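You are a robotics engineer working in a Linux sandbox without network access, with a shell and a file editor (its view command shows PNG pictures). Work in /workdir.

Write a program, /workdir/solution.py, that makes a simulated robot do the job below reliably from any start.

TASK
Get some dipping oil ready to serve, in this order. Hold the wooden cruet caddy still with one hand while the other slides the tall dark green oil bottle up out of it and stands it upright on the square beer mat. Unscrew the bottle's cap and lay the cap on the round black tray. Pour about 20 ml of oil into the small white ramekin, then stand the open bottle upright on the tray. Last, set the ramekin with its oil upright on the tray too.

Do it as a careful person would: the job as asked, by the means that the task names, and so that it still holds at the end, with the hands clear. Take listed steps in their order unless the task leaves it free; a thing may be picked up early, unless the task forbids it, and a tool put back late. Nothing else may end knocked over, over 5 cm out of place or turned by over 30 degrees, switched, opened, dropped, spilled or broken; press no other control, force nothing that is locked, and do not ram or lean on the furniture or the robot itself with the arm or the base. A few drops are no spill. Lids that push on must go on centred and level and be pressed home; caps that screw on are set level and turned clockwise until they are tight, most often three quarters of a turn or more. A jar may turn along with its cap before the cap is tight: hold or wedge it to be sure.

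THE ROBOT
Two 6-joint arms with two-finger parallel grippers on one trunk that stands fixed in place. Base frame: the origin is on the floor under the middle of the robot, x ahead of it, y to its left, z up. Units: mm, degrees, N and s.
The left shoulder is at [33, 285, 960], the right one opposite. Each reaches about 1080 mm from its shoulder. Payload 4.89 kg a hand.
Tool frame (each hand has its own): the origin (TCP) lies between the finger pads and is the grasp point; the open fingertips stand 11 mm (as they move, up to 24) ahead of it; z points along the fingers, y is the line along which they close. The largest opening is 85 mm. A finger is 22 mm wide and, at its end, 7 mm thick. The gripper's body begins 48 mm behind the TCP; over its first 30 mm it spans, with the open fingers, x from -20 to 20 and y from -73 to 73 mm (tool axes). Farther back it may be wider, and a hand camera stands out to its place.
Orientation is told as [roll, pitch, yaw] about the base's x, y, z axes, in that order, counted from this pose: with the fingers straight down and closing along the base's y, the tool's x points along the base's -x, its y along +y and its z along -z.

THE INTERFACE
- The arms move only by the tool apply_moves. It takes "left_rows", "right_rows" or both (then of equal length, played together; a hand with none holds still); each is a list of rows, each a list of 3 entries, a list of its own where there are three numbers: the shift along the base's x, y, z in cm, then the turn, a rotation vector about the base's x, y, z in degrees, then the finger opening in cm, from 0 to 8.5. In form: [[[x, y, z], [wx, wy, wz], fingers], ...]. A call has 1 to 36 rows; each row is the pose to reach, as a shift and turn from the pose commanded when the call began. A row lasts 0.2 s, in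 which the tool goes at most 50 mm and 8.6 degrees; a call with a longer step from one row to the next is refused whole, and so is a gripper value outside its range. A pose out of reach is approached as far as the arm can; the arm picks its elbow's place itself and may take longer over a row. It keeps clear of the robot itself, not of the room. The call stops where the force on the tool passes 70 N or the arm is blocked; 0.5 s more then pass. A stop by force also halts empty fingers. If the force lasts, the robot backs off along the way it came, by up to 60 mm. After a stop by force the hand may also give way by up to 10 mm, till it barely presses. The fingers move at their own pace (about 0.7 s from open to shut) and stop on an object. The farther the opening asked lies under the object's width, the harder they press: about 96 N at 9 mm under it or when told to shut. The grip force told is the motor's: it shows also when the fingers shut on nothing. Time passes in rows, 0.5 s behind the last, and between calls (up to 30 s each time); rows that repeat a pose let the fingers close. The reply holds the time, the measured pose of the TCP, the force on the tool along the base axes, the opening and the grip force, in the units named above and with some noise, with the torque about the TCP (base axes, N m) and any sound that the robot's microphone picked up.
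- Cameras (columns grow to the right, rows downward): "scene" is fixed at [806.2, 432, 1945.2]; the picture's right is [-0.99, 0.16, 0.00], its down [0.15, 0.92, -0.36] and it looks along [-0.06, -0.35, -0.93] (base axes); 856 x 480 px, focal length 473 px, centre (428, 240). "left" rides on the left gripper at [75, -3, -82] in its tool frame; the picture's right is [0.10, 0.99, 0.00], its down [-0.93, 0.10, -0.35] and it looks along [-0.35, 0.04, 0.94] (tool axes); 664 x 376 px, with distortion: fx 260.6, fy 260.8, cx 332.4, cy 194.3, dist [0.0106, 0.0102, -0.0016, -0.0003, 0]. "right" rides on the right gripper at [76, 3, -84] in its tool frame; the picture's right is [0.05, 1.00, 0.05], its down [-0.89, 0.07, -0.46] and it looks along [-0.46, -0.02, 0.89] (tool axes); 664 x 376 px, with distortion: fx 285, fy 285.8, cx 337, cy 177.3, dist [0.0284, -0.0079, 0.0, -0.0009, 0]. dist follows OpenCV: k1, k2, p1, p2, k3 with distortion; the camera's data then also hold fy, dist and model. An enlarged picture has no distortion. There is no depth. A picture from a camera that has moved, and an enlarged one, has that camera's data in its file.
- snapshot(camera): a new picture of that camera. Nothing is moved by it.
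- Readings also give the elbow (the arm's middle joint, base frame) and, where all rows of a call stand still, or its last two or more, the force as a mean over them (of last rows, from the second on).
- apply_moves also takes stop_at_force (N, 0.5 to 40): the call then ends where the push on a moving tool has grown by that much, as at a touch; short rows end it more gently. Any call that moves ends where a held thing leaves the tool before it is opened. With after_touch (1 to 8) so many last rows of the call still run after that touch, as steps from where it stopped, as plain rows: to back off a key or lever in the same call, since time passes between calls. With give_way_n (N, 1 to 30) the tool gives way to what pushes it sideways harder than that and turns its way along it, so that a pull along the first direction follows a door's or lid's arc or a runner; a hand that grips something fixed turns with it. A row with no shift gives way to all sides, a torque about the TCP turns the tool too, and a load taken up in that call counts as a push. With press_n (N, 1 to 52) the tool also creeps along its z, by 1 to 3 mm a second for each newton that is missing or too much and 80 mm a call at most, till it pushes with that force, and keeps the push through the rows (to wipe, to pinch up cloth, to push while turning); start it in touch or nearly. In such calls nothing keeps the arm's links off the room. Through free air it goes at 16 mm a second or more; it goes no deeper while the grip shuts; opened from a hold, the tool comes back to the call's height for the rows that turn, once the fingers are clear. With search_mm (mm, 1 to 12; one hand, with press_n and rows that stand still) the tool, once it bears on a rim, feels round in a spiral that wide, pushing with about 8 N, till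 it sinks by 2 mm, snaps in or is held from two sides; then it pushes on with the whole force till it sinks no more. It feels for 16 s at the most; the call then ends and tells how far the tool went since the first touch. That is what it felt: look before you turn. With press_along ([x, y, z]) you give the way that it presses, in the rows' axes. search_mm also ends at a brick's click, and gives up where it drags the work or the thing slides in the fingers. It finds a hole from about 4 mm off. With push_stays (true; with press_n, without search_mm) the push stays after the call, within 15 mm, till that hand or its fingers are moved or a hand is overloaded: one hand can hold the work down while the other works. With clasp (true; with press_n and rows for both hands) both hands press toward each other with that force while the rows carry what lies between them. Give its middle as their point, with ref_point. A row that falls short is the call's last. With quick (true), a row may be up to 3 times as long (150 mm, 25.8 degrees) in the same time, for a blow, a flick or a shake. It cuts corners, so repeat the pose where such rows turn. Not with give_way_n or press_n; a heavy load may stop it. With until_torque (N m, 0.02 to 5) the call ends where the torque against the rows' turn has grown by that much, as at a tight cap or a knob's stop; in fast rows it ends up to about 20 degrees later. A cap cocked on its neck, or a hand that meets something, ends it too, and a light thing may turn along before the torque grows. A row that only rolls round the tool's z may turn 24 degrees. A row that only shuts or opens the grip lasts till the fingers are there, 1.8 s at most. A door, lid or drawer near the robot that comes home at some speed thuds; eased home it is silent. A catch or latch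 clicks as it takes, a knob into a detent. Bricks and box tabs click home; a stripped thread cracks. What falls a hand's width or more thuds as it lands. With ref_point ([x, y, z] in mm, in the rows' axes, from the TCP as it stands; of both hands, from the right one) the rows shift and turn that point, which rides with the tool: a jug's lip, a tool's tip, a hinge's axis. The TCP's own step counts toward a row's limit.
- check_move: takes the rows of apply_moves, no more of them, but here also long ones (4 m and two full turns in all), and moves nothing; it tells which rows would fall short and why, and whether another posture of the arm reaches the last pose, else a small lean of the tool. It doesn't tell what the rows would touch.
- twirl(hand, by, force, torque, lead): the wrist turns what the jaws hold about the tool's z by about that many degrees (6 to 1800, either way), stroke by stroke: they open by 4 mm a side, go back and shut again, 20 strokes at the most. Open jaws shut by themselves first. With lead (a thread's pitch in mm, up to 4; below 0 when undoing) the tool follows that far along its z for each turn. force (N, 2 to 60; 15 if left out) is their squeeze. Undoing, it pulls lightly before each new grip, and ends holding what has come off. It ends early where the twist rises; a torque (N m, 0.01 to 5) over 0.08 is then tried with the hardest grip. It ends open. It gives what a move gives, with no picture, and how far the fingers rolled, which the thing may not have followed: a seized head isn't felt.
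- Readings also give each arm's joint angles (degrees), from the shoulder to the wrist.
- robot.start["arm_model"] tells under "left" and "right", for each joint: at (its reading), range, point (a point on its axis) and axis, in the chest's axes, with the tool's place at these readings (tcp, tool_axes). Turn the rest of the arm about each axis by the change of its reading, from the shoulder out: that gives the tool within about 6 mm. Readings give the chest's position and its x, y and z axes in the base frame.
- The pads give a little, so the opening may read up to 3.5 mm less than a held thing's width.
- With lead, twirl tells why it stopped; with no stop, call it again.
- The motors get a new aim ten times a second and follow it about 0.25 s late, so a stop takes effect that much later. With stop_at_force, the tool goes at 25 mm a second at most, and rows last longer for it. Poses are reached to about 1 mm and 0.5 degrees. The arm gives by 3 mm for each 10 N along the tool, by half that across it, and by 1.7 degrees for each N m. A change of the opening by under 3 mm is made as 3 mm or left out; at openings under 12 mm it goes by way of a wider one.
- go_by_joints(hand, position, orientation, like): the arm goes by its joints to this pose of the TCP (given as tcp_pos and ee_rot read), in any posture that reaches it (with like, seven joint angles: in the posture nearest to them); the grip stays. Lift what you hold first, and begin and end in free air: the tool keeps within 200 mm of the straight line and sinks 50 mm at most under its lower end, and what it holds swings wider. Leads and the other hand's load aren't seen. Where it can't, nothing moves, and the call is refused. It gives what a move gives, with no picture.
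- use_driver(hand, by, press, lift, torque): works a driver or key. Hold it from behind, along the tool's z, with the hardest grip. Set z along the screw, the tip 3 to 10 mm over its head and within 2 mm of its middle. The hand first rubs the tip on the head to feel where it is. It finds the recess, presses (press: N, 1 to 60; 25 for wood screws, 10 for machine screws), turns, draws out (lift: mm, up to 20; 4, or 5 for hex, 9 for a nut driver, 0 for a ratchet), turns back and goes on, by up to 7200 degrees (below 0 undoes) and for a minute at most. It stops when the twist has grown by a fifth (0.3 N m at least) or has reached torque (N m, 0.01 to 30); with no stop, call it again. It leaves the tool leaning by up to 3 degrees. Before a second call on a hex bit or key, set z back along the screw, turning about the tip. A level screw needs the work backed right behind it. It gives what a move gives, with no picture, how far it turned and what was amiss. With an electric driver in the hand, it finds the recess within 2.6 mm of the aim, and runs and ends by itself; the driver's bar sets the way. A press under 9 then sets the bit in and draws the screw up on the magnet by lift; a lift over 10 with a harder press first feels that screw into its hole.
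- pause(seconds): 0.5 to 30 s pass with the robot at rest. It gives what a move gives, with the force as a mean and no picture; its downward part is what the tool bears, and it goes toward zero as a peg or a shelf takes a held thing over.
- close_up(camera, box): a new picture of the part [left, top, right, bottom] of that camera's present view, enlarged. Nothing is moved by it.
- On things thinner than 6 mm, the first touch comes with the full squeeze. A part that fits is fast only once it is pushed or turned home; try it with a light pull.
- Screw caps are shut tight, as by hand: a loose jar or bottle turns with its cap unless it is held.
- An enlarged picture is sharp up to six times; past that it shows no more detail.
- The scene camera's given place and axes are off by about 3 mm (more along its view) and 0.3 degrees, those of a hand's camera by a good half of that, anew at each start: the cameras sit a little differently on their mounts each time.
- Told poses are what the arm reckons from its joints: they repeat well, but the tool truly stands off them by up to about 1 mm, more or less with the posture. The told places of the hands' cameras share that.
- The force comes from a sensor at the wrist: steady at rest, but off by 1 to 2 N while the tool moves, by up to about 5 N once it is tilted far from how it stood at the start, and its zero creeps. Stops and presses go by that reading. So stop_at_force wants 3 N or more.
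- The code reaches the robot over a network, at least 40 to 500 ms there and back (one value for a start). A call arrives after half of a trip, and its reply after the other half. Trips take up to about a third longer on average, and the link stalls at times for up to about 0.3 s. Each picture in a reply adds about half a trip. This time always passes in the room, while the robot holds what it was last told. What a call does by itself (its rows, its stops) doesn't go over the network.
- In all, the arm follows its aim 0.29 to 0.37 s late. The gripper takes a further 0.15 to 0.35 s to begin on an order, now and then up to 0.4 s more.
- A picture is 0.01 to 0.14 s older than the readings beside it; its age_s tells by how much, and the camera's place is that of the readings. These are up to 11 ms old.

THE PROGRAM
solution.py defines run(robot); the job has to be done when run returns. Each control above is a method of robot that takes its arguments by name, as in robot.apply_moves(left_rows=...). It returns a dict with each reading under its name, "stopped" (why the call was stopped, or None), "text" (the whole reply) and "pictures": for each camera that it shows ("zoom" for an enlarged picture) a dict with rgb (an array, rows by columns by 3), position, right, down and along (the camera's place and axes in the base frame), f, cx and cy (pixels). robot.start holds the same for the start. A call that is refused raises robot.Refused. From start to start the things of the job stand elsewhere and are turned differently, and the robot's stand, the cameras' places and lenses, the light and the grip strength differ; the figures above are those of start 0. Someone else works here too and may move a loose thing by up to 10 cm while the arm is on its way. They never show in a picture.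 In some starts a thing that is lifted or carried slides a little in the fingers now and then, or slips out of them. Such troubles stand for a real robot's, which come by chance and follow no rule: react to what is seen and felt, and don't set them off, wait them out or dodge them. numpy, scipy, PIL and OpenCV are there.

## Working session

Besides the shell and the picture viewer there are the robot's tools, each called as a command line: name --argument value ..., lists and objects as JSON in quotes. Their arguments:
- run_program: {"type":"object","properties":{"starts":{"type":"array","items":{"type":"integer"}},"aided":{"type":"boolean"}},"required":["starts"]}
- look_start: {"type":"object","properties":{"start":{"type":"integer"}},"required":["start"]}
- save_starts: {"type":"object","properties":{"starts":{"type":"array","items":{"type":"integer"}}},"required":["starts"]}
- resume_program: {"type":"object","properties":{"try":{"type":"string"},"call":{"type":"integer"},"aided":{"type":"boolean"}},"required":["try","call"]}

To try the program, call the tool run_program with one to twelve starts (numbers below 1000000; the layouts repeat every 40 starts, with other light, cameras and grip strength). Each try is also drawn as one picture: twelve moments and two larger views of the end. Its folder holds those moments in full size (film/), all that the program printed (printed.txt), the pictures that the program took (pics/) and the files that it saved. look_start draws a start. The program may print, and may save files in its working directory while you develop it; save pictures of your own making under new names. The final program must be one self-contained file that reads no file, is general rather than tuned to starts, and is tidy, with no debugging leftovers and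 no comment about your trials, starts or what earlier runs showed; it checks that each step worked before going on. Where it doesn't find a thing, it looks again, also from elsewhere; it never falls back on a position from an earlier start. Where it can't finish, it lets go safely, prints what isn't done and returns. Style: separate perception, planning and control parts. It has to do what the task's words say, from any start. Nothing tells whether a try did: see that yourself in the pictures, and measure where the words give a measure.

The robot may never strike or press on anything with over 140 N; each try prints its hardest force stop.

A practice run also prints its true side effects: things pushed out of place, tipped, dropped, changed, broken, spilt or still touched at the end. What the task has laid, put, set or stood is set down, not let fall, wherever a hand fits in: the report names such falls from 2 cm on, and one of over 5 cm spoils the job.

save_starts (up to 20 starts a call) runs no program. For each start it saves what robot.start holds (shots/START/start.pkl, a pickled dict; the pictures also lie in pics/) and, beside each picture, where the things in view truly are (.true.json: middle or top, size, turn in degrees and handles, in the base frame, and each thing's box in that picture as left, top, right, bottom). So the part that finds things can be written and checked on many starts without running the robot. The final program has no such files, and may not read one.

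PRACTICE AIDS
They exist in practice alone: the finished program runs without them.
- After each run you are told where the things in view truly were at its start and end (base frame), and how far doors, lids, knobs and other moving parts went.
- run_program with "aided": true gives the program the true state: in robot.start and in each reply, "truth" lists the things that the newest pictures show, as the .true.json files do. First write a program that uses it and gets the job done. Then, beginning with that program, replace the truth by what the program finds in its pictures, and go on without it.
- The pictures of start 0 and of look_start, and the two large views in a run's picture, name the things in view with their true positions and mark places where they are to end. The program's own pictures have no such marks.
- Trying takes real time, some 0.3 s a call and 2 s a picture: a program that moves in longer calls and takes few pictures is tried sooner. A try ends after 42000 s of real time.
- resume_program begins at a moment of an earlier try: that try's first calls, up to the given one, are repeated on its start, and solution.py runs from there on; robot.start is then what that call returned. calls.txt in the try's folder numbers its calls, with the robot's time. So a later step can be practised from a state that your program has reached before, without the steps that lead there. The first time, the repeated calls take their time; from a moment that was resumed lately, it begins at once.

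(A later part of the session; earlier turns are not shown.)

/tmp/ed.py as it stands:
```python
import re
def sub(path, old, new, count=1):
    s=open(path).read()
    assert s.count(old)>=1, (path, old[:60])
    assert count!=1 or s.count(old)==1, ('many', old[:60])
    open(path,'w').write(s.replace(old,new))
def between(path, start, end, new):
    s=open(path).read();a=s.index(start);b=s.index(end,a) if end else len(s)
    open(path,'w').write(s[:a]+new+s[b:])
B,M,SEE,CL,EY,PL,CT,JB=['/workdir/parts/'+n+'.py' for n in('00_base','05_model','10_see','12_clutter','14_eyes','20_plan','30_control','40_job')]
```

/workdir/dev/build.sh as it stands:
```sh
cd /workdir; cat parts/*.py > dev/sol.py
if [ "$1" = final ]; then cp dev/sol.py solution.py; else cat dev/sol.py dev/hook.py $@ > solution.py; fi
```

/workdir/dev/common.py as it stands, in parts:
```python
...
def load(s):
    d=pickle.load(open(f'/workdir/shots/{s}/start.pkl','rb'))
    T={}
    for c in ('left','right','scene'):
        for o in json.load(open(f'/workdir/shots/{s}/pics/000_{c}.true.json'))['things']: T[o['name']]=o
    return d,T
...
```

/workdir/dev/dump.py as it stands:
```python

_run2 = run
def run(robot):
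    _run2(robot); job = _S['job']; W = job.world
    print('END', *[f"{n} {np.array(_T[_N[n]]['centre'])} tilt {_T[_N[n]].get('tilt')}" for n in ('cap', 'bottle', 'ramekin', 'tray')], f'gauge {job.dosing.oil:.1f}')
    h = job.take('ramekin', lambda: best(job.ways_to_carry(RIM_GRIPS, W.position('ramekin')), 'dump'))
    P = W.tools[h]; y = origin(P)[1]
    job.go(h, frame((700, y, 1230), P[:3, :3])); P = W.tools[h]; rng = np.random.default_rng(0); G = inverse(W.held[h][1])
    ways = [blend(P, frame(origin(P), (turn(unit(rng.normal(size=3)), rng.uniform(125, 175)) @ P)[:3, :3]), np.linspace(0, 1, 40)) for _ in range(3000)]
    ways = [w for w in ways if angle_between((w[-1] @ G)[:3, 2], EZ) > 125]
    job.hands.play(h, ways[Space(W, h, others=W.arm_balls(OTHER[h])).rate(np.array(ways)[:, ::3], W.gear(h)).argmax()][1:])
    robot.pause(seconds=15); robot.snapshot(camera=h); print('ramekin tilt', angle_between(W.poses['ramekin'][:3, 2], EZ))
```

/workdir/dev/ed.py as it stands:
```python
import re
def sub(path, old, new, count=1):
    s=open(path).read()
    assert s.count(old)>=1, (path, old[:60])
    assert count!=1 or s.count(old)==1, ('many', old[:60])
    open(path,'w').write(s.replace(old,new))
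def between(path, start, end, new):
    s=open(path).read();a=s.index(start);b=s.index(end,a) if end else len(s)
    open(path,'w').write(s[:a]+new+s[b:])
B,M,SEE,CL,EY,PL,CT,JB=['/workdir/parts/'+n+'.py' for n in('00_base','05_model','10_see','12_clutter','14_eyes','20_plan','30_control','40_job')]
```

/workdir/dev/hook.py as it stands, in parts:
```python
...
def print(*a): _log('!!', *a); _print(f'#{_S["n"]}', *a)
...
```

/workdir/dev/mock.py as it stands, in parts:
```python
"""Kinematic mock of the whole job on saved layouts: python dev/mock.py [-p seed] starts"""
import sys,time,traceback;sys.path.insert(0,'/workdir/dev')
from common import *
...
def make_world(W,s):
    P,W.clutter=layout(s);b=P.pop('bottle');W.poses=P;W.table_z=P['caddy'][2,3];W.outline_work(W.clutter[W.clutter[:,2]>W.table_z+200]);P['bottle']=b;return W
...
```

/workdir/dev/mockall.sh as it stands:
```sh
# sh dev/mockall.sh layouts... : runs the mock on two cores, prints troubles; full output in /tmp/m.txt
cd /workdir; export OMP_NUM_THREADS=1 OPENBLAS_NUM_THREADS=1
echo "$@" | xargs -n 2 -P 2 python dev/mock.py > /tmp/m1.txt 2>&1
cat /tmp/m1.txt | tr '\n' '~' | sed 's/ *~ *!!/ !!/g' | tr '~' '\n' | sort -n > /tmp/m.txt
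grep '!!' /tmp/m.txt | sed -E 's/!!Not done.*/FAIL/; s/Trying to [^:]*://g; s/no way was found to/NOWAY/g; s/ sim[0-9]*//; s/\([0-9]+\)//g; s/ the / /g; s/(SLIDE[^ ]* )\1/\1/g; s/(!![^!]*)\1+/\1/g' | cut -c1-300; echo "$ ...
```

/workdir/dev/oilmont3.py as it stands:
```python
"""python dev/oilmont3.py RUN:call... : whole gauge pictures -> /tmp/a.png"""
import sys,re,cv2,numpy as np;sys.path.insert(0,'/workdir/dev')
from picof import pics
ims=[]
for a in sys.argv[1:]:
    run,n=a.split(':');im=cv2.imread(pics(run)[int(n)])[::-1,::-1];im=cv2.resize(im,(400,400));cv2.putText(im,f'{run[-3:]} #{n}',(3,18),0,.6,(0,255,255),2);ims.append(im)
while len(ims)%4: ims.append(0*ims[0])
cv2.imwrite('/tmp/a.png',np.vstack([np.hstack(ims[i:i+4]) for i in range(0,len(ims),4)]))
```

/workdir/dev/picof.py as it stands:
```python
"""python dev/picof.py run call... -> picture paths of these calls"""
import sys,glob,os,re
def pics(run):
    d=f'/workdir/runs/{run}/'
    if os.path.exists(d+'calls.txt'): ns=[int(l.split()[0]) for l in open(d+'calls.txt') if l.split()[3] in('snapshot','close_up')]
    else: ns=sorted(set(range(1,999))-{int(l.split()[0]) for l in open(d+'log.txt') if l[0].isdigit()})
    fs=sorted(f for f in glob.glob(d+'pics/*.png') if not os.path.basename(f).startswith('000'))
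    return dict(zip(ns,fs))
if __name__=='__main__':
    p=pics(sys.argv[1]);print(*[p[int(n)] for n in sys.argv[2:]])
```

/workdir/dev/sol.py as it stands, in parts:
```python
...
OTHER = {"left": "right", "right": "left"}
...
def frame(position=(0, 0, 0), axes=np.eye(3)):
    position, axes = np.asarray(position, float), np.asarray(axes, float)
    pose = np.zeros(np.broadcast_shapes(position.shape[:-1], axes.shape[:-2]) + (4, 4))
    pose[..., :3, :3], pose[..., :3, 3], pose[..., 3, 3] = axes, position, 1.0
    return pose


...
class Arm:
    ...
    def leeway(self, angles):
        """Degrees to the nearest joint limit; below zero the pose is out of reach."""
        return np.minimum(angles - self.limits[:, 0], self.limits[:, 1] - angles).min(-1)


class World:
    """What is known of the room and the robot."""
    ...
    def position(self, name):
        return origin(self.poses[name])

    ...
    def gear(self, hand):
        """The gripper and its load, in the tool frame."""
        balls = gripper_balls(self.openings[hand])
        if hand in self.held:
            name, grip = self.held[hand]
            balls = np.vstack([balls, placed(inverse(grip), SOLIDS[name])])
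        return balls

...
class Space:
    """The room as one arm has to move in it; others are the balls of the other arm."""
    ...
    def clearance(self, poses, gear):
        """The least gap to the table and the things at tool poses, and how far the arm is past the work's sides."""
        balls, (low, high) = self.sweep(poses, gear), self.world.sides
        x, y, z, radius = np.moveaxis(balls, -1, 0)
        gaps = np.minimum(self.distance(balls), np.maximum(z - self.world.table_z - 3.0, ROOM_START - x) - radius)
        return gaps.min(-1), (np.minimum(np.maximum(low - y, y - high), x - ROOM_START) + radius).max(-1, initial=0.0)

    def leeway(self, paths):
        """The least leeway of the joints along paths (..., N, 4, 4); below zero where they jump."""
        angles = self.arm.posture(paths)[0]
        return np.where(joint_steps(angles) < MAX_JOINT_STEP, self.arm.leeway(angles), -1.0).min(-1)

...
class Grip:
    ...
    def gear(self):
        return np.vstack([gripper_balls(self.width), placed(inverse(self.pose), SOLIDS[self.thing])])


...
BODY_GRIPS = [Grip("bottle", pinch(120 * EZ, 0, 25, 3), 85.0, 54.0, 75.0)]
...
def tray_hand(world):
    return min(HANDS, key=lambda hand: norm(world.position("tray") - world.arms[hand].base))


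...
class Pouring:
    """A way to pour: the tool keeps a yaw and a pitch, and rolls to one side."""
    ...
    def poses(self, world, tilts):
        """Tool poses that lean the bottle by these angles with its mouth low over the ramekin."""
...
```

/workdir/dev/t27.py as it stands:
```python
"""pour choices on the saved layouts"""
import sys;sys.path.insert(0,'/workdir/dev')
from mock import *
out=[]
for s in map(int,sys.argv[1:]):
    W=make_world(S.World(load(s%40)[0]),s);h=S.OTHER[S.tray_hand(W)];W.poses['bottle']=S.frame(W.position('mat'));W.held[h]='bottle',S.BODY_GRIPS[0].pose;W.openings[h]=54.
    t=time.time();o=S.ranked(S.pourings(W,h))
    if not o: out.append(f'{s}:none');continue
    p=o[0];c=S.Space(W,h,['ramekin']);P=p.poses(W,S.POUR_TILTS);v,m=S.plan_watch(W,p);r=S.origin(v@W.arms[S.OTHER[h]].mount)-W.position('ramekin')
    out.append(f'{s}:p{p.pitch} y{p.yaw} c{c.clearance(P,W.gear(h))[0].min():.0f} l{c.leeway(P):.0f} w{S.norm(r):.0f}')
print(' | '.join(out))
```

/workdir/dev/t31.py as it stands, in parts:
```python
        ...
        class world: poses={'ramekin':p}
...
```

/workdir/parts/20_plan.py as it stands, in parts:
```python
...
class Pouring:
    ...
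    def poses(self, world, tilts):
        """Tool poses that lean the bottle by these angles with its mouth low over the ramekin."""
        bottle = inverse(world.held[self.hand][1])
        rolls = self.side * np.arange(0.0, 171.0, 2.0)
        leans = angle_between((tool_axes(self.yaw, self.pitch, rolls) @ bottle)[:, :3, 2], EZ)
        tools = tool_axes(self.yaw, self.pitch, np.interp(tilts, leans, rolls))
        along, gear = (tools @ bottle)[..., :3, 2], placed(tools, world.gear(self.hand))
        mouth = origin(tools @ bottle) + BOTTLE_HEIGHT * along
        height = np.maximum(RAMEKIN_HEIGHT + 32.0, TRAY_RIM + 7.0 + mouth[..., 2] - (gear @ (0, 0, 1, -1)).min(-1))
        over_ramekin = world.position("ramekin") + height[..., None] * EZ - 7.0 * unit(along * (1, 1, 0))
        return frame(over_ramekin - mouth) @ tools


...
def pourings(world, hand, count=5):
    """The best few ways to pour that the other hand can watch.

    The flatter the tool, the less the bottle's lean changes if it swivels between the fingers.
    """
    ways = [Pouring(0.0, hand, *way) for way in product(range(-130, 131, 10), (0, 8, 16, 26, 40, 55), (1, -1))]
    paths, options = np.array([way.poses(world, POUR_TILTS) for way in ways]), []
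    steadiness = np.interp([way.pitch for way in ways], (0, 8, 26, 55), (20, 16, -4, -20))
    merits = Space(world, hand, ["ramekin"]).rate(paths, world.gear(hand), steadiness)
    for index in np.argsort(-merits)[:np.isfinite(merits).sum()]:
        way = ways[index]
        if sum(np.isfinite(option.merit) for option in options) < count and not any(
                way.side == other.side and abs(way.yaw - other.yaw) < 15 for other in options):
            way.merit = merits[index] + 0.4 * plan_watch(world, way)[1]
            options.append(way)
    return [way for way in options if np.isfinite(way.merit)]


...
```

```bash
cd /workdir && sed -i 's/product(range(-130, 131, 10), (0, 8/product(range(-170, 171, 10), (0, 8/' parts/20_plan.py && sh dev/build.sh;  (python dev/t27.py $(seq 0 19) > /tmp/o1 & python dev/t27.py $(seq 20 39) > /tmp/o2; wait); cat /tmp/o1 /tmp/o2 | sed 's/ c28//g' | fold -w 200; timeout 520 sh dev/mockall.sh $(seq 0 39) | cut -c1-260
```

```text
0:p0 y140 l23 w335 | 1:p0 y110 l21 w335 | 2:p0 y170 l23 w335 | 3:p0 y140 l19 w336 | 4:p8 y-100 l3 w585 | 5:p8 y-120 l6 w585 | 6:p0 y110 l18 w585 | 7:p0 y-170 l7 w245 | 8:p0 y150 l15 w336 | 9:none | 10
:p0 y-160 l16 w245 | 11:p0 y140 l18 w245 | 12:p0 y100 l13 w335 | 13:p0 y130 l23 w335 | 14:p26 y0 c16 l6 w586 | 15:p0 y110 l18 w335 | 16:p0 y160 l23 w336 | 17:p0 y130 l23 w335 | 18:p0 y100 l8 w335 | 19
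:p0 y-110 l7 w585
20:p0 y-170 l23 w335 | 21:p0 y110 l14 w335 | 22:p26 y60 c16 l30 w446 | 23:p0 y140 l21 w245 | 24:p26 y20 c16 l41 w585 | 25:p0 y120 l21 w335 | 26:p0 y130 l23 w336 | 27:p0 y-170 l19 w245 | 28:p8 y120 l1 
w245 | 29:p8 y-80 l5 w445 | 30:p0 y100 l22 w335 | 31:p0 y130 l11 w336 | 32:p0 y130 l19 w245 | 33:p0 y130 l21 w336 | 34:p0 y130 l23 w335 | 35:p0 y160 l23 w245 | 36:p0 y-90 l11 w445 | 37:p0 y140 l23 w33
5 | 38:p0 y130 l23 w335 | 39:p0 y130 l14 w245
 4 cpu31 SLIDE(35,0) L+cad L+cad m36 lean0 R+bot R- SLIDE(38,0) L+cad R+bot L- HIGH194b watch(585,41,-84) !! right hand finds no clear way HIGH264b R- L+ram HIGH124r HIGH108r L-
 7 cpu22 L+cad m43 lean0 R+bot R- R+bot L- !! right hand finds no clear way watch(245,41,-126) R- L+ram HIGH81r L-
19 cpu20 L+cad m40 lean0 R+bot R- R+bot L- !! right hand finds no clear way watch(245,42,130) R- L+bot L- L+ram L-
29 cpu17 R+cad m31 lean0 L+bot L- R+bot L- !! right hand finds no clear way HIGH62b HIGH62b watch(336,49,175) R- L+bot L- L+ram L-
36 cpu23 L+cad m16 lean13 R+bot R- R+bot R- R+bot L- !! right hand finds no clear way watch(335,49,-165) R- L+bot L- L+ram L-
5 troubled, 0 failed of 40
```

```bash
cd /workdir && cat > /tmp/e.py <<'E'
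import sys;sys.path.insert(0,'/workdir/dev')
from ed import *
sub(PL,'''    ways = [Pouring(0.0, hand, *way) for way in product(range(-170, 171, 10), (0, 8''','''    yaws = world.arms[hand].sign * np.arange(-50, 171, 10)
    ways = [Pouring(0.0, hand, *way) for way in product(yaws, (0, 8''')
E
python /tmp/e.py; sh dev/build.sh; cat > dev/t32.py <<'E'
"""why no flat pour"""
import sys;sys.path.insert(0,'/workdir/dev')
from mock import *
for s in map(int,sys.argv[1:]):
    W=make_world(S.World(load(s%40)[0]),s);h=S.OTHER[S.tray_hand(W)];W.poses['bottle']=S.frame(W.position('mat'));W.held[h]='bottle',S.BODY_GRIPS[0].pose;W.openings[h]=54.
    c=S.Space(W,h,['ramekin']);print(s,h,'ram',W.position('ramekin').round()[:2],'caddy',W.position('caddy').round()[:2])
    for pitch in (0,16):
      for side in (1,-1):
        o=[]
        for y in range(-40,181,20):
            P=S.Pouring(0,h,y,pitch,side).poses(W,S.POUR_TILTS);o.append(f'{y}:{c.leeway(P):.0f}/{c.clearance(P,W.gear(h))[0].min():.0f}')
        print('  ',pitch,side,*o)
E
(python dev/t27.py $(seq 0 19) > /tmp/o1 & python dev/t27.py $(seq 20 39) > /tmp/o2; wait); cat /tmp/o1 /tmp/o2 | tr '|' '\n' | grep -v ':p0' | tr '\n' '|'; echo; python dev/t32.py 7 14 19 22 36
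```

```text
 5:p26 y-20.0 c16 l48 w445 | 9:none | 14:p26 y0.0 c16 l6 w586 | 19:p26 y-20.0 c16 l36 w335| 22:p26 y60.0 c16 l30 w446 | 24:p26 y20.0 c16 l41 w585 | 28:p8 y120.0 c28 l1 w245 | 29:p26 y50.0 c16 l44 w245 |
7 right ram [ 689. -264.] caddy [951.  21.]
   0 1 -40:-6/-75 -20:12/-75 0:19/-75 20:11/-75 40:3/-75 60:-2/-75 80:-8/28 100:14/28 120:23/28 140:23/28 160:23/28 180:23/28
   0 -1 -40:-1/-75 -20:0/-75 0:8/-75 20:16/-75 40:18/-75 60:1/-75 80:-10/28 100:-10/-3 120:-10/-8 140:-10/-8 160:-10/28 180:-10/-19
   16 1 -40:-3/-11 -20:15/-28 0:35/-22 20:28/-23 40:21/-22 60:13/-10 80:4/28 100:19/28 120:38/28 140:40/28 160:35/28 180:22/28
   16 -1 -40:11/-21 -20:16/-23 0:25/-23 20:36/-20 40:21/-13 60:8/10 80:-6/28 100:-3/-5 120:-0/-12 140:-10/-7 160:-10/28 180:-10/22
14 right ram [971.  29.] caddy [773.  76.]
   0 1 -40:-15/-75 -20:-10/-75 0:-10/-75 20:-10/-75 40:-10/-75 60:-10/-75 80:-10/-75 100:-11/-33 120:-10/-29 140:-10/-28 160:-10/1 180:-10/28
   0 -1 -40:-10/-75 -20:-10/-75 0:-10/-75 20:-10/-75 40:-10/-75 60:-10/-75 80:-10/-75 100:-12/6 120:-10/28 140:-10/28 160:-10/7 180:-10/-2
   16 1 -40:-10/-56 -20:-10/-57 0:-10/-69 20:-10/-73 40:-10/-69 60:24/-45 80:14/-30 100:4/-29 120:-10/-29 140:-10/-17 160:-10/28 180:-10/28
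   16 -1 -40:-5/-51 -20:18/-37 0:14/-23 20:-10/-23 40:-10/-21 60:-10/-16 80:-10/-5 100:-10/6 120:-10/27 140:-10/28 160:-10/7 180:-10/8
19 right ram [ 734. -211.] caddy [938. 214.]
   0 1 -40:-10/-75 -20:10/-75 0:29/-75 20:21/-75 40:13/-75 60:8/-75 80:-9/-75 100:7/28 120:23/28 140:23/28 160:23/28 180:-10/28
   0 -1 -40:5/-75 -20:9/-75 0:15/-75 20:24/-75 40:24/-75 60:6/-75 80:-10/-75 100:-10/28 120:-10/28 140:-10/28 160:-10/28 180:-10/28
   16 1 -40:-5/-9 -20:12/-19 0:32/-22 20:37/-23 40:30/-22 60:19/-15 80:4/28 100:13/28 120:32/28 140:41/28 160:26/28 180:-10/28
   16 -1 -40:6/-19 -20:25/-23 0:31/-23 20:41/-21 40:26/-16 60:11/-0 80:-8/28 100:-8/28 120:-10/28 140:-10/28 160:-10/28 180:-10/28
22 right ram [647. 305.] caddy [926. 371.]
   0 1 -40:-32/-29 -20:-19/-75 0:-10/-75 20:-10/-75 40:-10/-75 60:18/-75 80:26/-75 100:15/-75 120:-9/-75 140:-10/28 160:-10/28 180:-10/28
   0 -1 -40:-31/28 -20:-14/-75 0:11/-75 20:26/-75 40:20/-75 60:-10/-75 80:-10/-75 100:-10/-75 120:-10/-75 140:-10/-31 160:-10/-41 180:-10/-33
   16 1 -40:-18/-31 -20:-13/7 0:-10/-15 20:-10/-21 40:-10/-23 60:27/-23 80:35/-21 100:18/-13 120:4/28 140:12/28 160:-10/28 180:-10/28
   16 -1 -40:-18/28 -20:-10/-6 0:12/-20 20:35/-23 40:28/-23 60:1/-29 80:-10/-28 100:-10/-25 120:-10/-24 140:-10/-4 160:-10/-38 180:-10/-29
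36 right ram [626.  74.] caddy [901. 188.]
   0 1 -40:-28/-75 -20:-12/-75 0:7/-75 20:27/-75 40:29/-75 60:20/-75 80:15/-75 100:-2/-75 120:1/28 140:22/28 160:23/28 180:-2/28
   0 -1 -40:-26/-75 -20:-1/-75 0:14/-75 20:19/-75 40:28/-75 60:29/-75 80:11/-75 100:-10/-75 120:-10/-33 140:-10/-30 160:-10/-45 180:-10/-50
   16 1 -40:-18/-30 -20:-7/-25 0:9/-18 20:28/-22 40:42/-23 60:37/-22 80:25/-18 100:5/15 120:8/28 140:27/28 160:43/28 180:7/28
   16 -1 -40:-17/22 -20:1/-17 0:27/-22 20:35/-23 40:43/-22 60:32/-18 80:15/-33 100:-5/-29 120:-10/-26 140:-10/-23 160:-10/-40 180:-10/-48
```

```bash
cd /workdir && timeout 570 sh dev/mockall.sh $(seq 0 39) | cut -c1-260; cat dev/mockall.sh
```

```text
10 cpu14 L+cad m45 lean0 R+bot R- R+bot L- !! right hand finds no clear way watch(246,41,-131) R- L+ram L-
20 cpu20 L+cad m36 lean0 R+bot R- R+bot L- !! right hand finds no clear way watch(335,41,-81) R- L+bot L- L+ram L-
2 troubled, 0 failed of 40
# sh dev/mockall.sh layouts... : runs the mock on two cores, prints troubles; full output in /tmp/m.txt
cd /workdir; export OMP_NUM_THREADS=1 OPENBLAS_NUM_THREADS=1
echo "$@" | xargs -n 2 -P 2 python dev/mock.py > /tmp/m1.txt 2>&1
cat /tmp/m1.txt | tr '\n' '~' | sed 's/ *~ *!!/ !!/g' | tr '~' '\n' | sort -n > /tmp/m.txt
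grep '!!' /tmp/m.txt | sed -E 's/!!Not done.*/FAIL/; s/Trying to [^:]*://g; s/no way was found to/NOWAY/g; s/ sim[0-9]*//; s/\([0-9]+\)//g; s/ the / /g; s/(SLIDE[^ ]* )\1/\1/g; s/(!![^!]*)\1+/\1/g' | cut -c1-300; echo "$(grep -c '!!' /tmp/m.txt) troubled, $(grep -c 'Not done\|File ' /tmp/m.txt) failed of $(wc -l < /tmp/m.txt)"
```

```bash
cd /workdir && sh dev/build.sh dev/dump.py
```

```text
(no output)
```

run_program --starts '[168,212,256,202,28,44]' --aided true

```text
start 168: the program ran to its end; ended at 640 s after 366 calls; force stops 0; side effects: oil ramekin tipped; spilled 20 ml or g; oil ramekin is still touched; something was spilt; picture: runs/038_start168/film.png
truly, at the start (base frame, mm): cruet caddy middle [878.0, 213.0, 929.0], turned 11.0 degrees; tall oil bottle middle [845.0, 209.0, 901.0], turned -85.0 degrees; beer mat middle [909.0, -186.0, 737.0], turned 112.0 degrees; round tray middle [758.0, 740.0, 749.0], turned -177.0 degrees; ramekin middle [638.0, 204.0, 759.0], turned 29.0 degrees
truly, at the end (base frame, mm): cruet caddy middle [878.0, 213.0, 929.0], turned 11.0 degrees; tall oil bottle middle [817.0, 661.0, 897.0], turned -40.0 degrees; beer mat middle [909.0, -186.0, 737.0], turned 112.0 degrees; round tray middle [758.0, 740.0, 749.0], turned -177.0 degrees; ramekin middle [710.0, 782.0, 1227.0], turned -48.0 degrees
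truly, parts that move: menu left panel turns from 172 (shut) to 0 (open) degrees: 41 at the start, 41 to 41 on the way, 41 at the end; menu right panel turns from 172 (shut) to 0 (open) degrees: 43 at the start, 43 to 43 on the way, 43 at the end
#94 slid [-4.  -9.7 -0.  -0. ] 40
#352 Done, with about 19 ml of oil in the ramekin.
#352 END cap [752. 622. 751.] tilt 0 bottle [817. 661. 897.] tilt 0 ramekin [685. 694. 763.] tilt 0 tray [758. 740. 749.] tilt 0 gauge 19.1
#364 ramekin tilt 128.13429475168925

start 212: the program ran to its end; ended at 588 s after 321 calls; force stops 0; side effects: oil ramekin tipped; spilled 22 ml or g; oil ramekin is still touched; something was spilt; picture: runs/038_start212/film.png
truly, at the start (base frame, mm): cruet caddy middle [926.0, 7.0, 930.0], turned 174.0 degrees; tall oil bottle middle [965.0, 6.0, 902.0], turned 119.0 degrees; beer mat middle [972.0, -183.0, 738.0], turned -107.0 degrees; round tray middle [770.0, 345.0, 750.0], turned 90.0 degrees; ramekin middle [690.0, -255.0, 761.0], turned -60.0 degrees
truly, at the end (base frame, mm): cruet caddy middle [926.0, 6.0, 930.0], turned 174.0 degrees; tall oil bottle middle [668.0, 287.0, 898.0], turned 136.0 degrees; beer mat middle [972.0, -183.0, 738.0], turned -107.0 degrees; round tray middle [770.0, 345.0, 750.0], turned 90.0 degrees; ramekin middle [737.0, 404.0, 1229.0], turned -69.0 degrees
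truly, parts that move: menu right panel turns from 172 (shut) to 0 (open) degrees: 43 at the start, 43 to 43 on the way, 43 at the end; menu left panel turns from 172 (shut) to 0 (open) degrees: 41 at the start, 41 to 41 on the way, 41 at the end
#50 slid [-3.   0.   3.6 -0. ] 24
#296 MOVED ramekin [810. 362. 769.] by [-1. -1. -4.] tilt 0
#307 Done, with about 22 ml of oil in the ramekin.
#307 END cap [723. 224. 753.] tilt 0 bottle [668. 287. 898.] tilt 0 ramekin [809. 361. 765.] tilt 0 tray [770. 345. 750.] tilt 0 gauge 22.2
#319 ramekin tilt 125.15567109355509

start 256: the program ran to its end; ended at 585 s after 334 calls; force stops 0; side effects: oil ramekin tipped; spilled 18 ml or g; oil ramekin is still touched; something was spilt; picture: runs/038_start256/film.png
truly, at the start (base frame, mm): cruet caddy middle [826.0, 109.0, 932.0], turned 74.0 degrees; tall oil bottle middle [819.0, 73.0, 904.0], turned 173.0 degrees; beer mat middle [943.0, -231.0, 740.0], turned 87.0 degrees; round tray middle [720.0, 547.0, 752.0], turned -169.0 degrees; ramekin middle [652.0, 56.0, 762.0], turned -138.0 degrees
truly, at the end (base frame, mm): cruet caddy middle [826.0, 109.0, 932.0], turned 74.0 degrees; tall oil bottle middle [632.0, 493.0, 900.0], turned 165.0 degrees; beer mat middle [943.0, -231.0, 740.0], turned 87.0 degrees; round tray middle [720.0, 547.0, 752.0], turned -169.0 degrees; ramekin middle [736.0, 592.0, 1242.0], turned 114.0 degrees
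truly, parts that move: menu left panel turns from 172 (shut) to 0 (open) degrees: 41 at the start, 41 to 41 on the way, 41 at the end; menu right panel turns from 172 (shut) to 0 (open) degrees: 43 at the start, 43 to 43 on the way, 43 at the end
#200 slid [-5.6 -6.3 -0.4 -0. ] 20
#320 Done, with about 19 ml of oil in the ramekin.
#320 END cap [681. 438. 755.] tilt 0 bottle [632. 493. 900.] tilt 0 ramekin [756. 559. 767.] tilt 0 tray [720. 547. 752.] tilt 0 gauge 19.2
#332 ramekin tilt 128.28596654095284

start 202: the program ran to its end; ended at 588 s after 333 calls; force stops 0; side effects: oil ramekin tipped; spilled 22 ml or g; oil ramekin is still touched; something was spilt; picture: runs/038_start202/film.png
truly, at the start (base frame, mm): cruet caddy middle [943.0, 56.0, 928.0], turned 110.0 degrees; tall oil bottle middle [949.0, 12.0, 900.0], turned -59.0 degrees; beer mat middle [954.0, -306.0, 737.0], turned 167.0 degrees; round tray middle [808.0, 413.0, 748.0], turned -85.0 degrees; ramekin middle [698.0, -228.0, 759.0], turned -99.0 degrees
truly, at the end (base frame, mm): cruet caddy middle [943.0, 55.0, 928.0], turned 110.0 degrees; tall oil bottle middle [719.0, 361.0, 896.0], turned -55.0 degrees; beer mat middle [954.0, -306.0, 737.0], turned 168.0 degrees; round tray middle [808.0, 413.0, 748.0], turned -85.0 degrees; ramekin middle [744.0, 465.0, 1235.0], turned 69.0 degrees
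truly, parts that move: menu left panel turns from 172 (shut) to 0 (open) degrees: 41 at the start, 41 to 41 on the way, 41 at the end; menu right panel turns from 172 (shut) to 0 (open) degrees: 43 at the start, 43 to 43 on the way, 43 at the end
#318 Done, with about 22 ml of oil in the ramekin.
#318 END cap [769. 303. 751.] tilt 0 bottle [719. 361. 896.] tilt 0 ramekin [845. 423. 763.] tilt 0 tray [808. 413. 748.] tilt 0 gauge 21.6
#331 ramekin tilt 125.47390867696451

start 28: the program ran to its end; ended at 451 s after 326 calls; force stops 0; side effects: oil ramekin tipped; spilled 19 ml or g; oil ramekin is still touched; something was spilt; picture: runs/038_start28/film.png
truly, at the start (base frame, mm): cruet caddy middle [798.0, -3.0, 948.0], turned -13.0 degrees; tall oil bottle middle [760.0, 19.0, 919.0], turned -103.0 degrees; beer mat middle [722.0, -206.0, 756.0], turned 108.0 degrees; round tray middle [771.0, 518.0, 767.0], turned -117.0 degrees; ramekin middle [690.0, 141.0, 778.0], turned 54.0 degrees; lid middle [760.0, 19.0, 1068.0], turned -103.0 degrees
truly, at the end (base frame, mm): cruet caddy middle [799.0, -1.0, 948.0], turned -13.0 degrees; tall oil bottle middle [700.0, 433.0, 916.0], turned -67.0 degrees; beer mat middle [722.0, -206.0, 756.0], turned 108.0 degrees; round tray middle [771.0, 518.0, 767.0], turned -117.0 degrees; ramekin middle [737.0, 538.0, 1231.0], turned -93.0 degrees
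truly, parts that move: menu left panel turns from 172 (shut) to 0 (open) degrees: 41 at the start, 41 to 41 on the way, 41 at the end; menu right panel turns from 172 (shut) to 0 (open) degrees: 43 at the start, 43 to 43 on the way, 43 at the end
#311 Done, with about 19 ml of oil in the ramekin.
#311 END cap [733. 567. 770.] tilt 0 bottle [700. 433. 916.] tilt 0 ramekin [814. 499. 782.] tilt 0 tray [771. 518. 767.] tilt 0 gauge 19.0
#324 ramekin tilt 125.49879870493449

start 44: the program ran to its end; ended at 590 s after 328 calls; force stops 0; side effects: oil ramekin tipped; spilled 18 ml or g; oil ramekin is still touched; something was spilt; picture: runs/038_start44/film.png
truly, at the start (base frame, mm): cruet caddy middle [956.0, 185.0, 933.0], turned 124.0 degrees; tall oil bottle middle [970.0, 151.0, 905.0], turned 136.0 degrees; beer mat middle [1002.0, 27.0, 741.0], turned -166.0 degrees; round tray middle [807.0, 426.0, 751.0], turned 94.0 degrees; ramekin middle [812.0, -128.0, 763.0], turned -105.0 degrees
truly, at the end (base frame, mm): cruet caddy middle [956.0, 185.0, 933.0], turned 123.0 degrees; tall oil bottle middle [713.0, 371.0, 900.0], turned -166.0 degrees; beer mat middle [1002.0, 27.0, 741.0], turned -166.0 degrees; round tray middle [807.0, 426.0, 751.0], turned 94.0 degrees; ramekin middle [737.0, 483.0, 1232.0], turned 17.0 degrees
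truly, parts that move: menu left panel turns from 172 (shut) to 0 (open) degrees: 41 at the start, 41 to 41 on the way, 41 at the end; menu right panel turns from 172 (shut) to 0 (open) degrees: 43 at the start, 43 to 43 on the way, 43 at the end
#313 Done, with about 18 ml of oil in the ramekin.
#313 END cap [764. 313. 755.] tilt 0 bottle [713. 371. 900.] tilt 0 ramekin [841. 441. 767.] tilt 0 tray [807. 426. 751.] tilt 0 gauge 18.1
#326 ramekin tilt 125.41505426983034
```

```bash
cd /workdir; for r in runs/038_start*; do echo $r $(grep pouring $r/log.txt | sed 's/.*hand/hand/') leant $(grep -c "leant on" $r/log.txt) n $(grep -c '^  dash' $r/log.txt) $(grep -E '^  dash' $r/log.txt | grep -v -- '-> 0.0' | sed 's/  dash //;s/ x1 -> /:/'); done; grep -h "leant on" runs/038*/log.txt | cut -c1-250 | head; grep -A14 pouring runs/038_start28/log.txt | cut -c1-160; grep '^  slide' runs/038_start202/log.txt | tail -32 | head -16| cut -c9-70 | tr '\n' ';'; python dev/oilmont3.py $(for r in 168 212 256 202 28 44; do grep -o 'oil #[0-9]*' runs/038_start$r/log.txt | tail -4 | sed -n '1p;4p' | sed "s/oil #/038_start$r:/"; done)
```

```text
runs/038_start168 hand='right', yaw=np.float64(150.0), pitch=0, side=1) leant 0 n 19 94.89:3.2 95.10:8.5 95.10:11.6 95.31:16.8 95.30:19.1
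runs/038_start202 hand='right', yaw=np.float64(170.0), pitch=0, side=1) leant 0 n 18 93.69:3.6 93.86:5.9 94.15:12.0 94.08:14.8 94.32:21.6
runs/038_start212 hand='right', yaw=np.float64(100.0), pitch=0, side=1) leant 0 n 18 94.89:10.8 94.39:14.6 94.54:15.9 94.91:22.2
runs/038_start256 hand='right', yaw=np.float64(160.0), pitch=0, side=1) leant 0 n 18 94.19:3.8 94.34:8.2 94.43:15.7 94.24:19.2
runs/038_start28 hand='right', yaw=np.float64(120.0), pitch=8, side=1) leant 0 n 18 94.89:8.1 94.64:14.0 94.59:15.4 94.97:19.0
runs/038_start44 hand='right', yaw=np.float64(110.0), pitch=0, side=1) leant 0 n 16 93.69:10.3 93.24:15.5 93.25:18.1
  pouring Pouring(merit=np.float64(90.5324216350464), hand='right', yaw=np.float64(120.0), pitch=8, side=1)
  oil #145 0.0
146 202.3 r lean 1 [519.5 122.4 868.1] F [-1.5 -0.8 -3.5] M [-0.25, -0.29, -0.1] w 53.7   bottle off [ 1.5  0.4 -1.3] tilt 60.1/60
  slide r l#147 r#148 [-2.7  2.5  0.4  0. ] 0.00 
149 205.9 r dose 8 [518.8 121.3 867.7] F [-1.6 -1.3 -3.9] M [-0.19, -0.26, -0.16] w 53.7   bottle off [ 2.  -0.  -1.1] tilt 59.9/60
150 207.9 r dose 0 [518.7 121.3 867.7] F [-1.8 -1.3 -4. ] M [-0.18, -0.26, -0.18] w 53.7   bottle off [ 2.  -0.  -1.2] tilt 60.0/60
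  oil #151 0.0
  dash 67.00 x1 -> 0.0
  slide r l#152 r#153 [-2.7  3.4  0.5  0. ] 0.00 
154 211.6 r dose 8 [510.5 118.9 858.3] F [-2.1 -1.  -3.6] M [-0.23, -0.3, -0.2] w 53.7   bottle off [ 2.1 -0.1 -0.7] tilt 66.0/66
155 213.7 r dose 0 [510.4 118.9 858.3] F [-2.1 -1.2 -3.6] M [-0.24, -0.3, -0.22] w 53.7   bottle off [ 1.1  0.  -0.9] tilt 66.0/66
  oil #156 0.0
  dash 72.92 x1 -> 0.0
  slide r l#157 r#158 [-2.2  0.   0.6  0. ] 0.00 
159 217.3 r dose 8 [503.6 119.1 849.3] F [-1.5 -0.7 -3.9] M [-0.21, -0.25, -0.11] w 53.7   bottle off [ 1.5  0.3 -1.4] tilt 70.9/71
r l#126 r#127 [-0.1  0.1 -0.  -0. ] 0.00 ;r l#130 r#131 [-0.9  1.7  0.8 -0. ] 0.00 ;r l#133 r#134 [-0.2  2.  -0.   0. ] 0.00 ;r l#136 r#137 [-1.5  0.1 -0.4 -0. ] 0.00 ;r l#144 r#145 [ -0.6 -15.3  -0.   -0. ] 3.50 ;r l#149 r#150 [-0.1 -0.   0.  -0. ] 0.00 ;r l#154 r#155 [-0.2  0.1  0.  -0. ] 0.00 ;r l#159 r#160 [-1.9  1.7  0.8 -0. ] 0.00 ;r l#164 r#165 [ 4.7 -0.3 -2.5 -0. ] 4.20 ;r l#169 r#170 [ 4.4 -1.2 -2.5 -0. ] 5.01 ;r l#174 r#175 [ 0.  -2.6 -1.4 -0. ] 0.00 ;r l#179 r#180 [-0.1  0.1 -0.  -0. ] 0.00 ;r l#184 r#185 [-0.1  0.1 -0.  -0. ] 0.00 ;r l#189 r#190 [-0.3  0.  -0.  -0. ] 0.00 ;r l#194 r#195 [-2.  -4.4 -1.  -0. ] 0.00 ;r l#199 r#200 [-0.3 -0.  -0.  -0. ] 0.00 ;
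```

View /tmp/a.png

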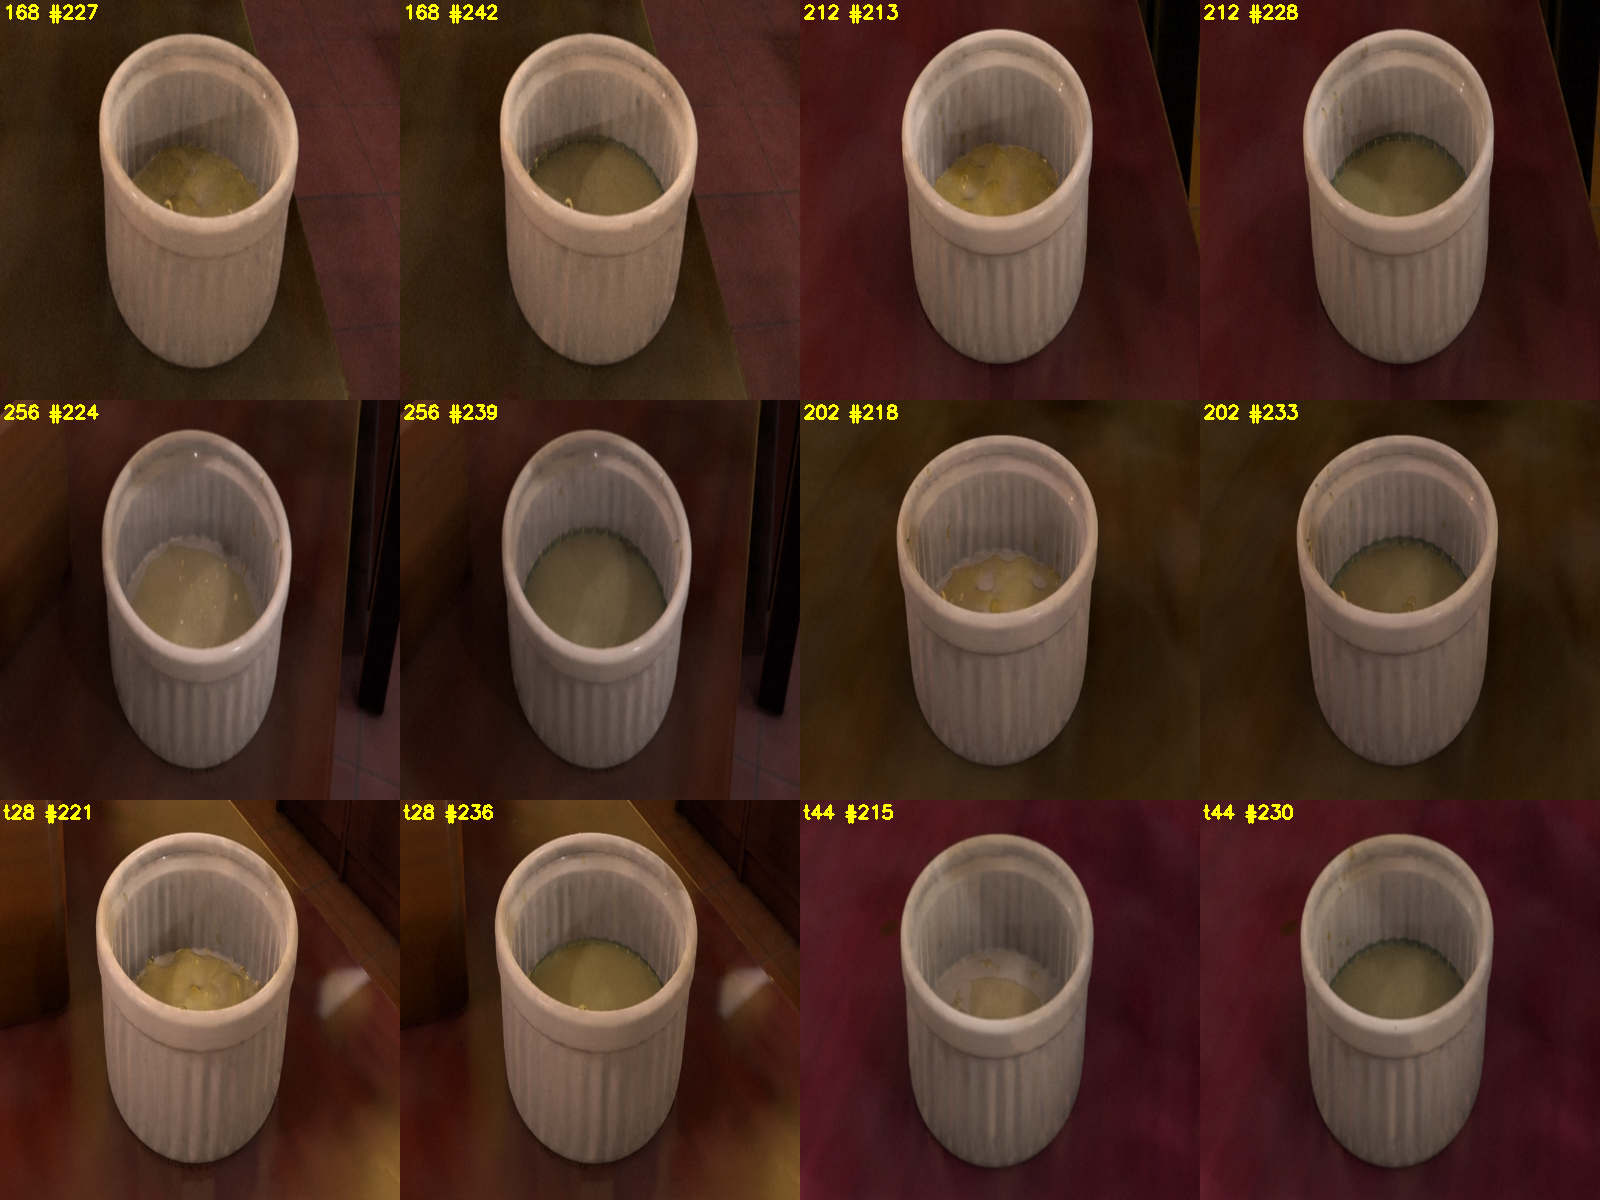

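```bash
cd /workdir && python - <<'E'
import sys,re,cv2,numpy as np;sys.path.insert(0,'/workdir/dev')
from picof import pics
ims=[]
for run,n in [(44,205),(44,230),(44,226),(202,229),(212,224),(168,238)]:
    im=cv2.imread(pics(f'038_start{run}')[n])[::-1,::-1];s=min(640/im.shape[1],480/im.shape[0]);im=cv2.resize(im,None,fx=s,fy=s);c=np.zeros((481,641,3),np.uint8);c[:im.shape[0],:im.shape[1]]=np.clip(im*1.7,0,255);cv2.putText(c,f'{run} #{n}',(3,18),0,.6,(0,255,255),2);ims.append(c)
cv2.imwrite('/tmp/a.png',np.vstack([np.hstack(ims[i:i+3]) for i in (0,3)]))
E
```

```text
(no output)
```

View /tmp/a.png

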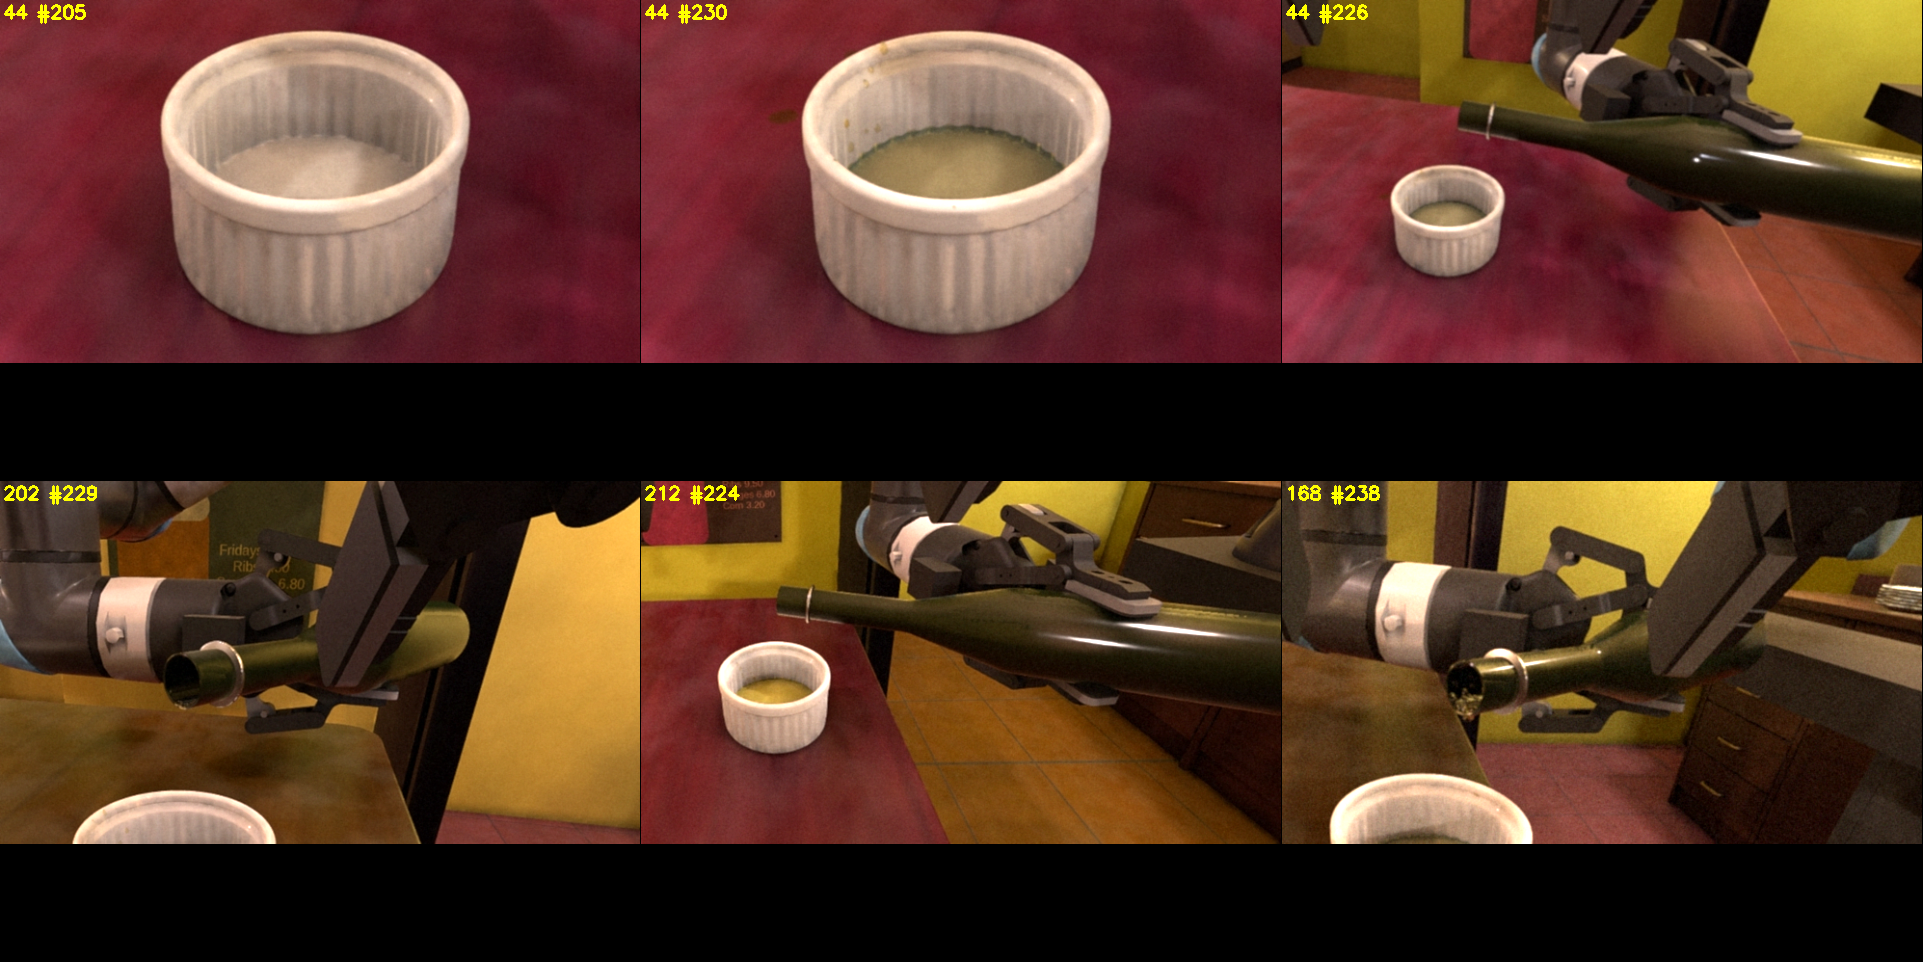

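```bash
cd /workdir && sed -i 's/\* EZ - 7.0 \* unit(along/* EZ - 12.0 * unit(along/' parts/20_plan.py && sh dev/build.sh final && timeout 570 sh dev/mockall.sh $(seq 0 39) | cut -c1-260; awk 'length>120' solution.py; grep -c "DEV HOOK" solution.py; cp solution.py keep/final_v2.py
```

```text
10 cpu16 L+cad m45 lean0 R+bot R- R+bot L- !! right hand finds no clear way watch(336,41,-71) R- L+ram L-
20 cpu20 L+cad m36 lean0 R+bot R- R+bot L- !! right hand finds no clear way watch(244,42,-131) R- L+bot L- L+ram L-
2 troubled, 0 failed of 40
0
```

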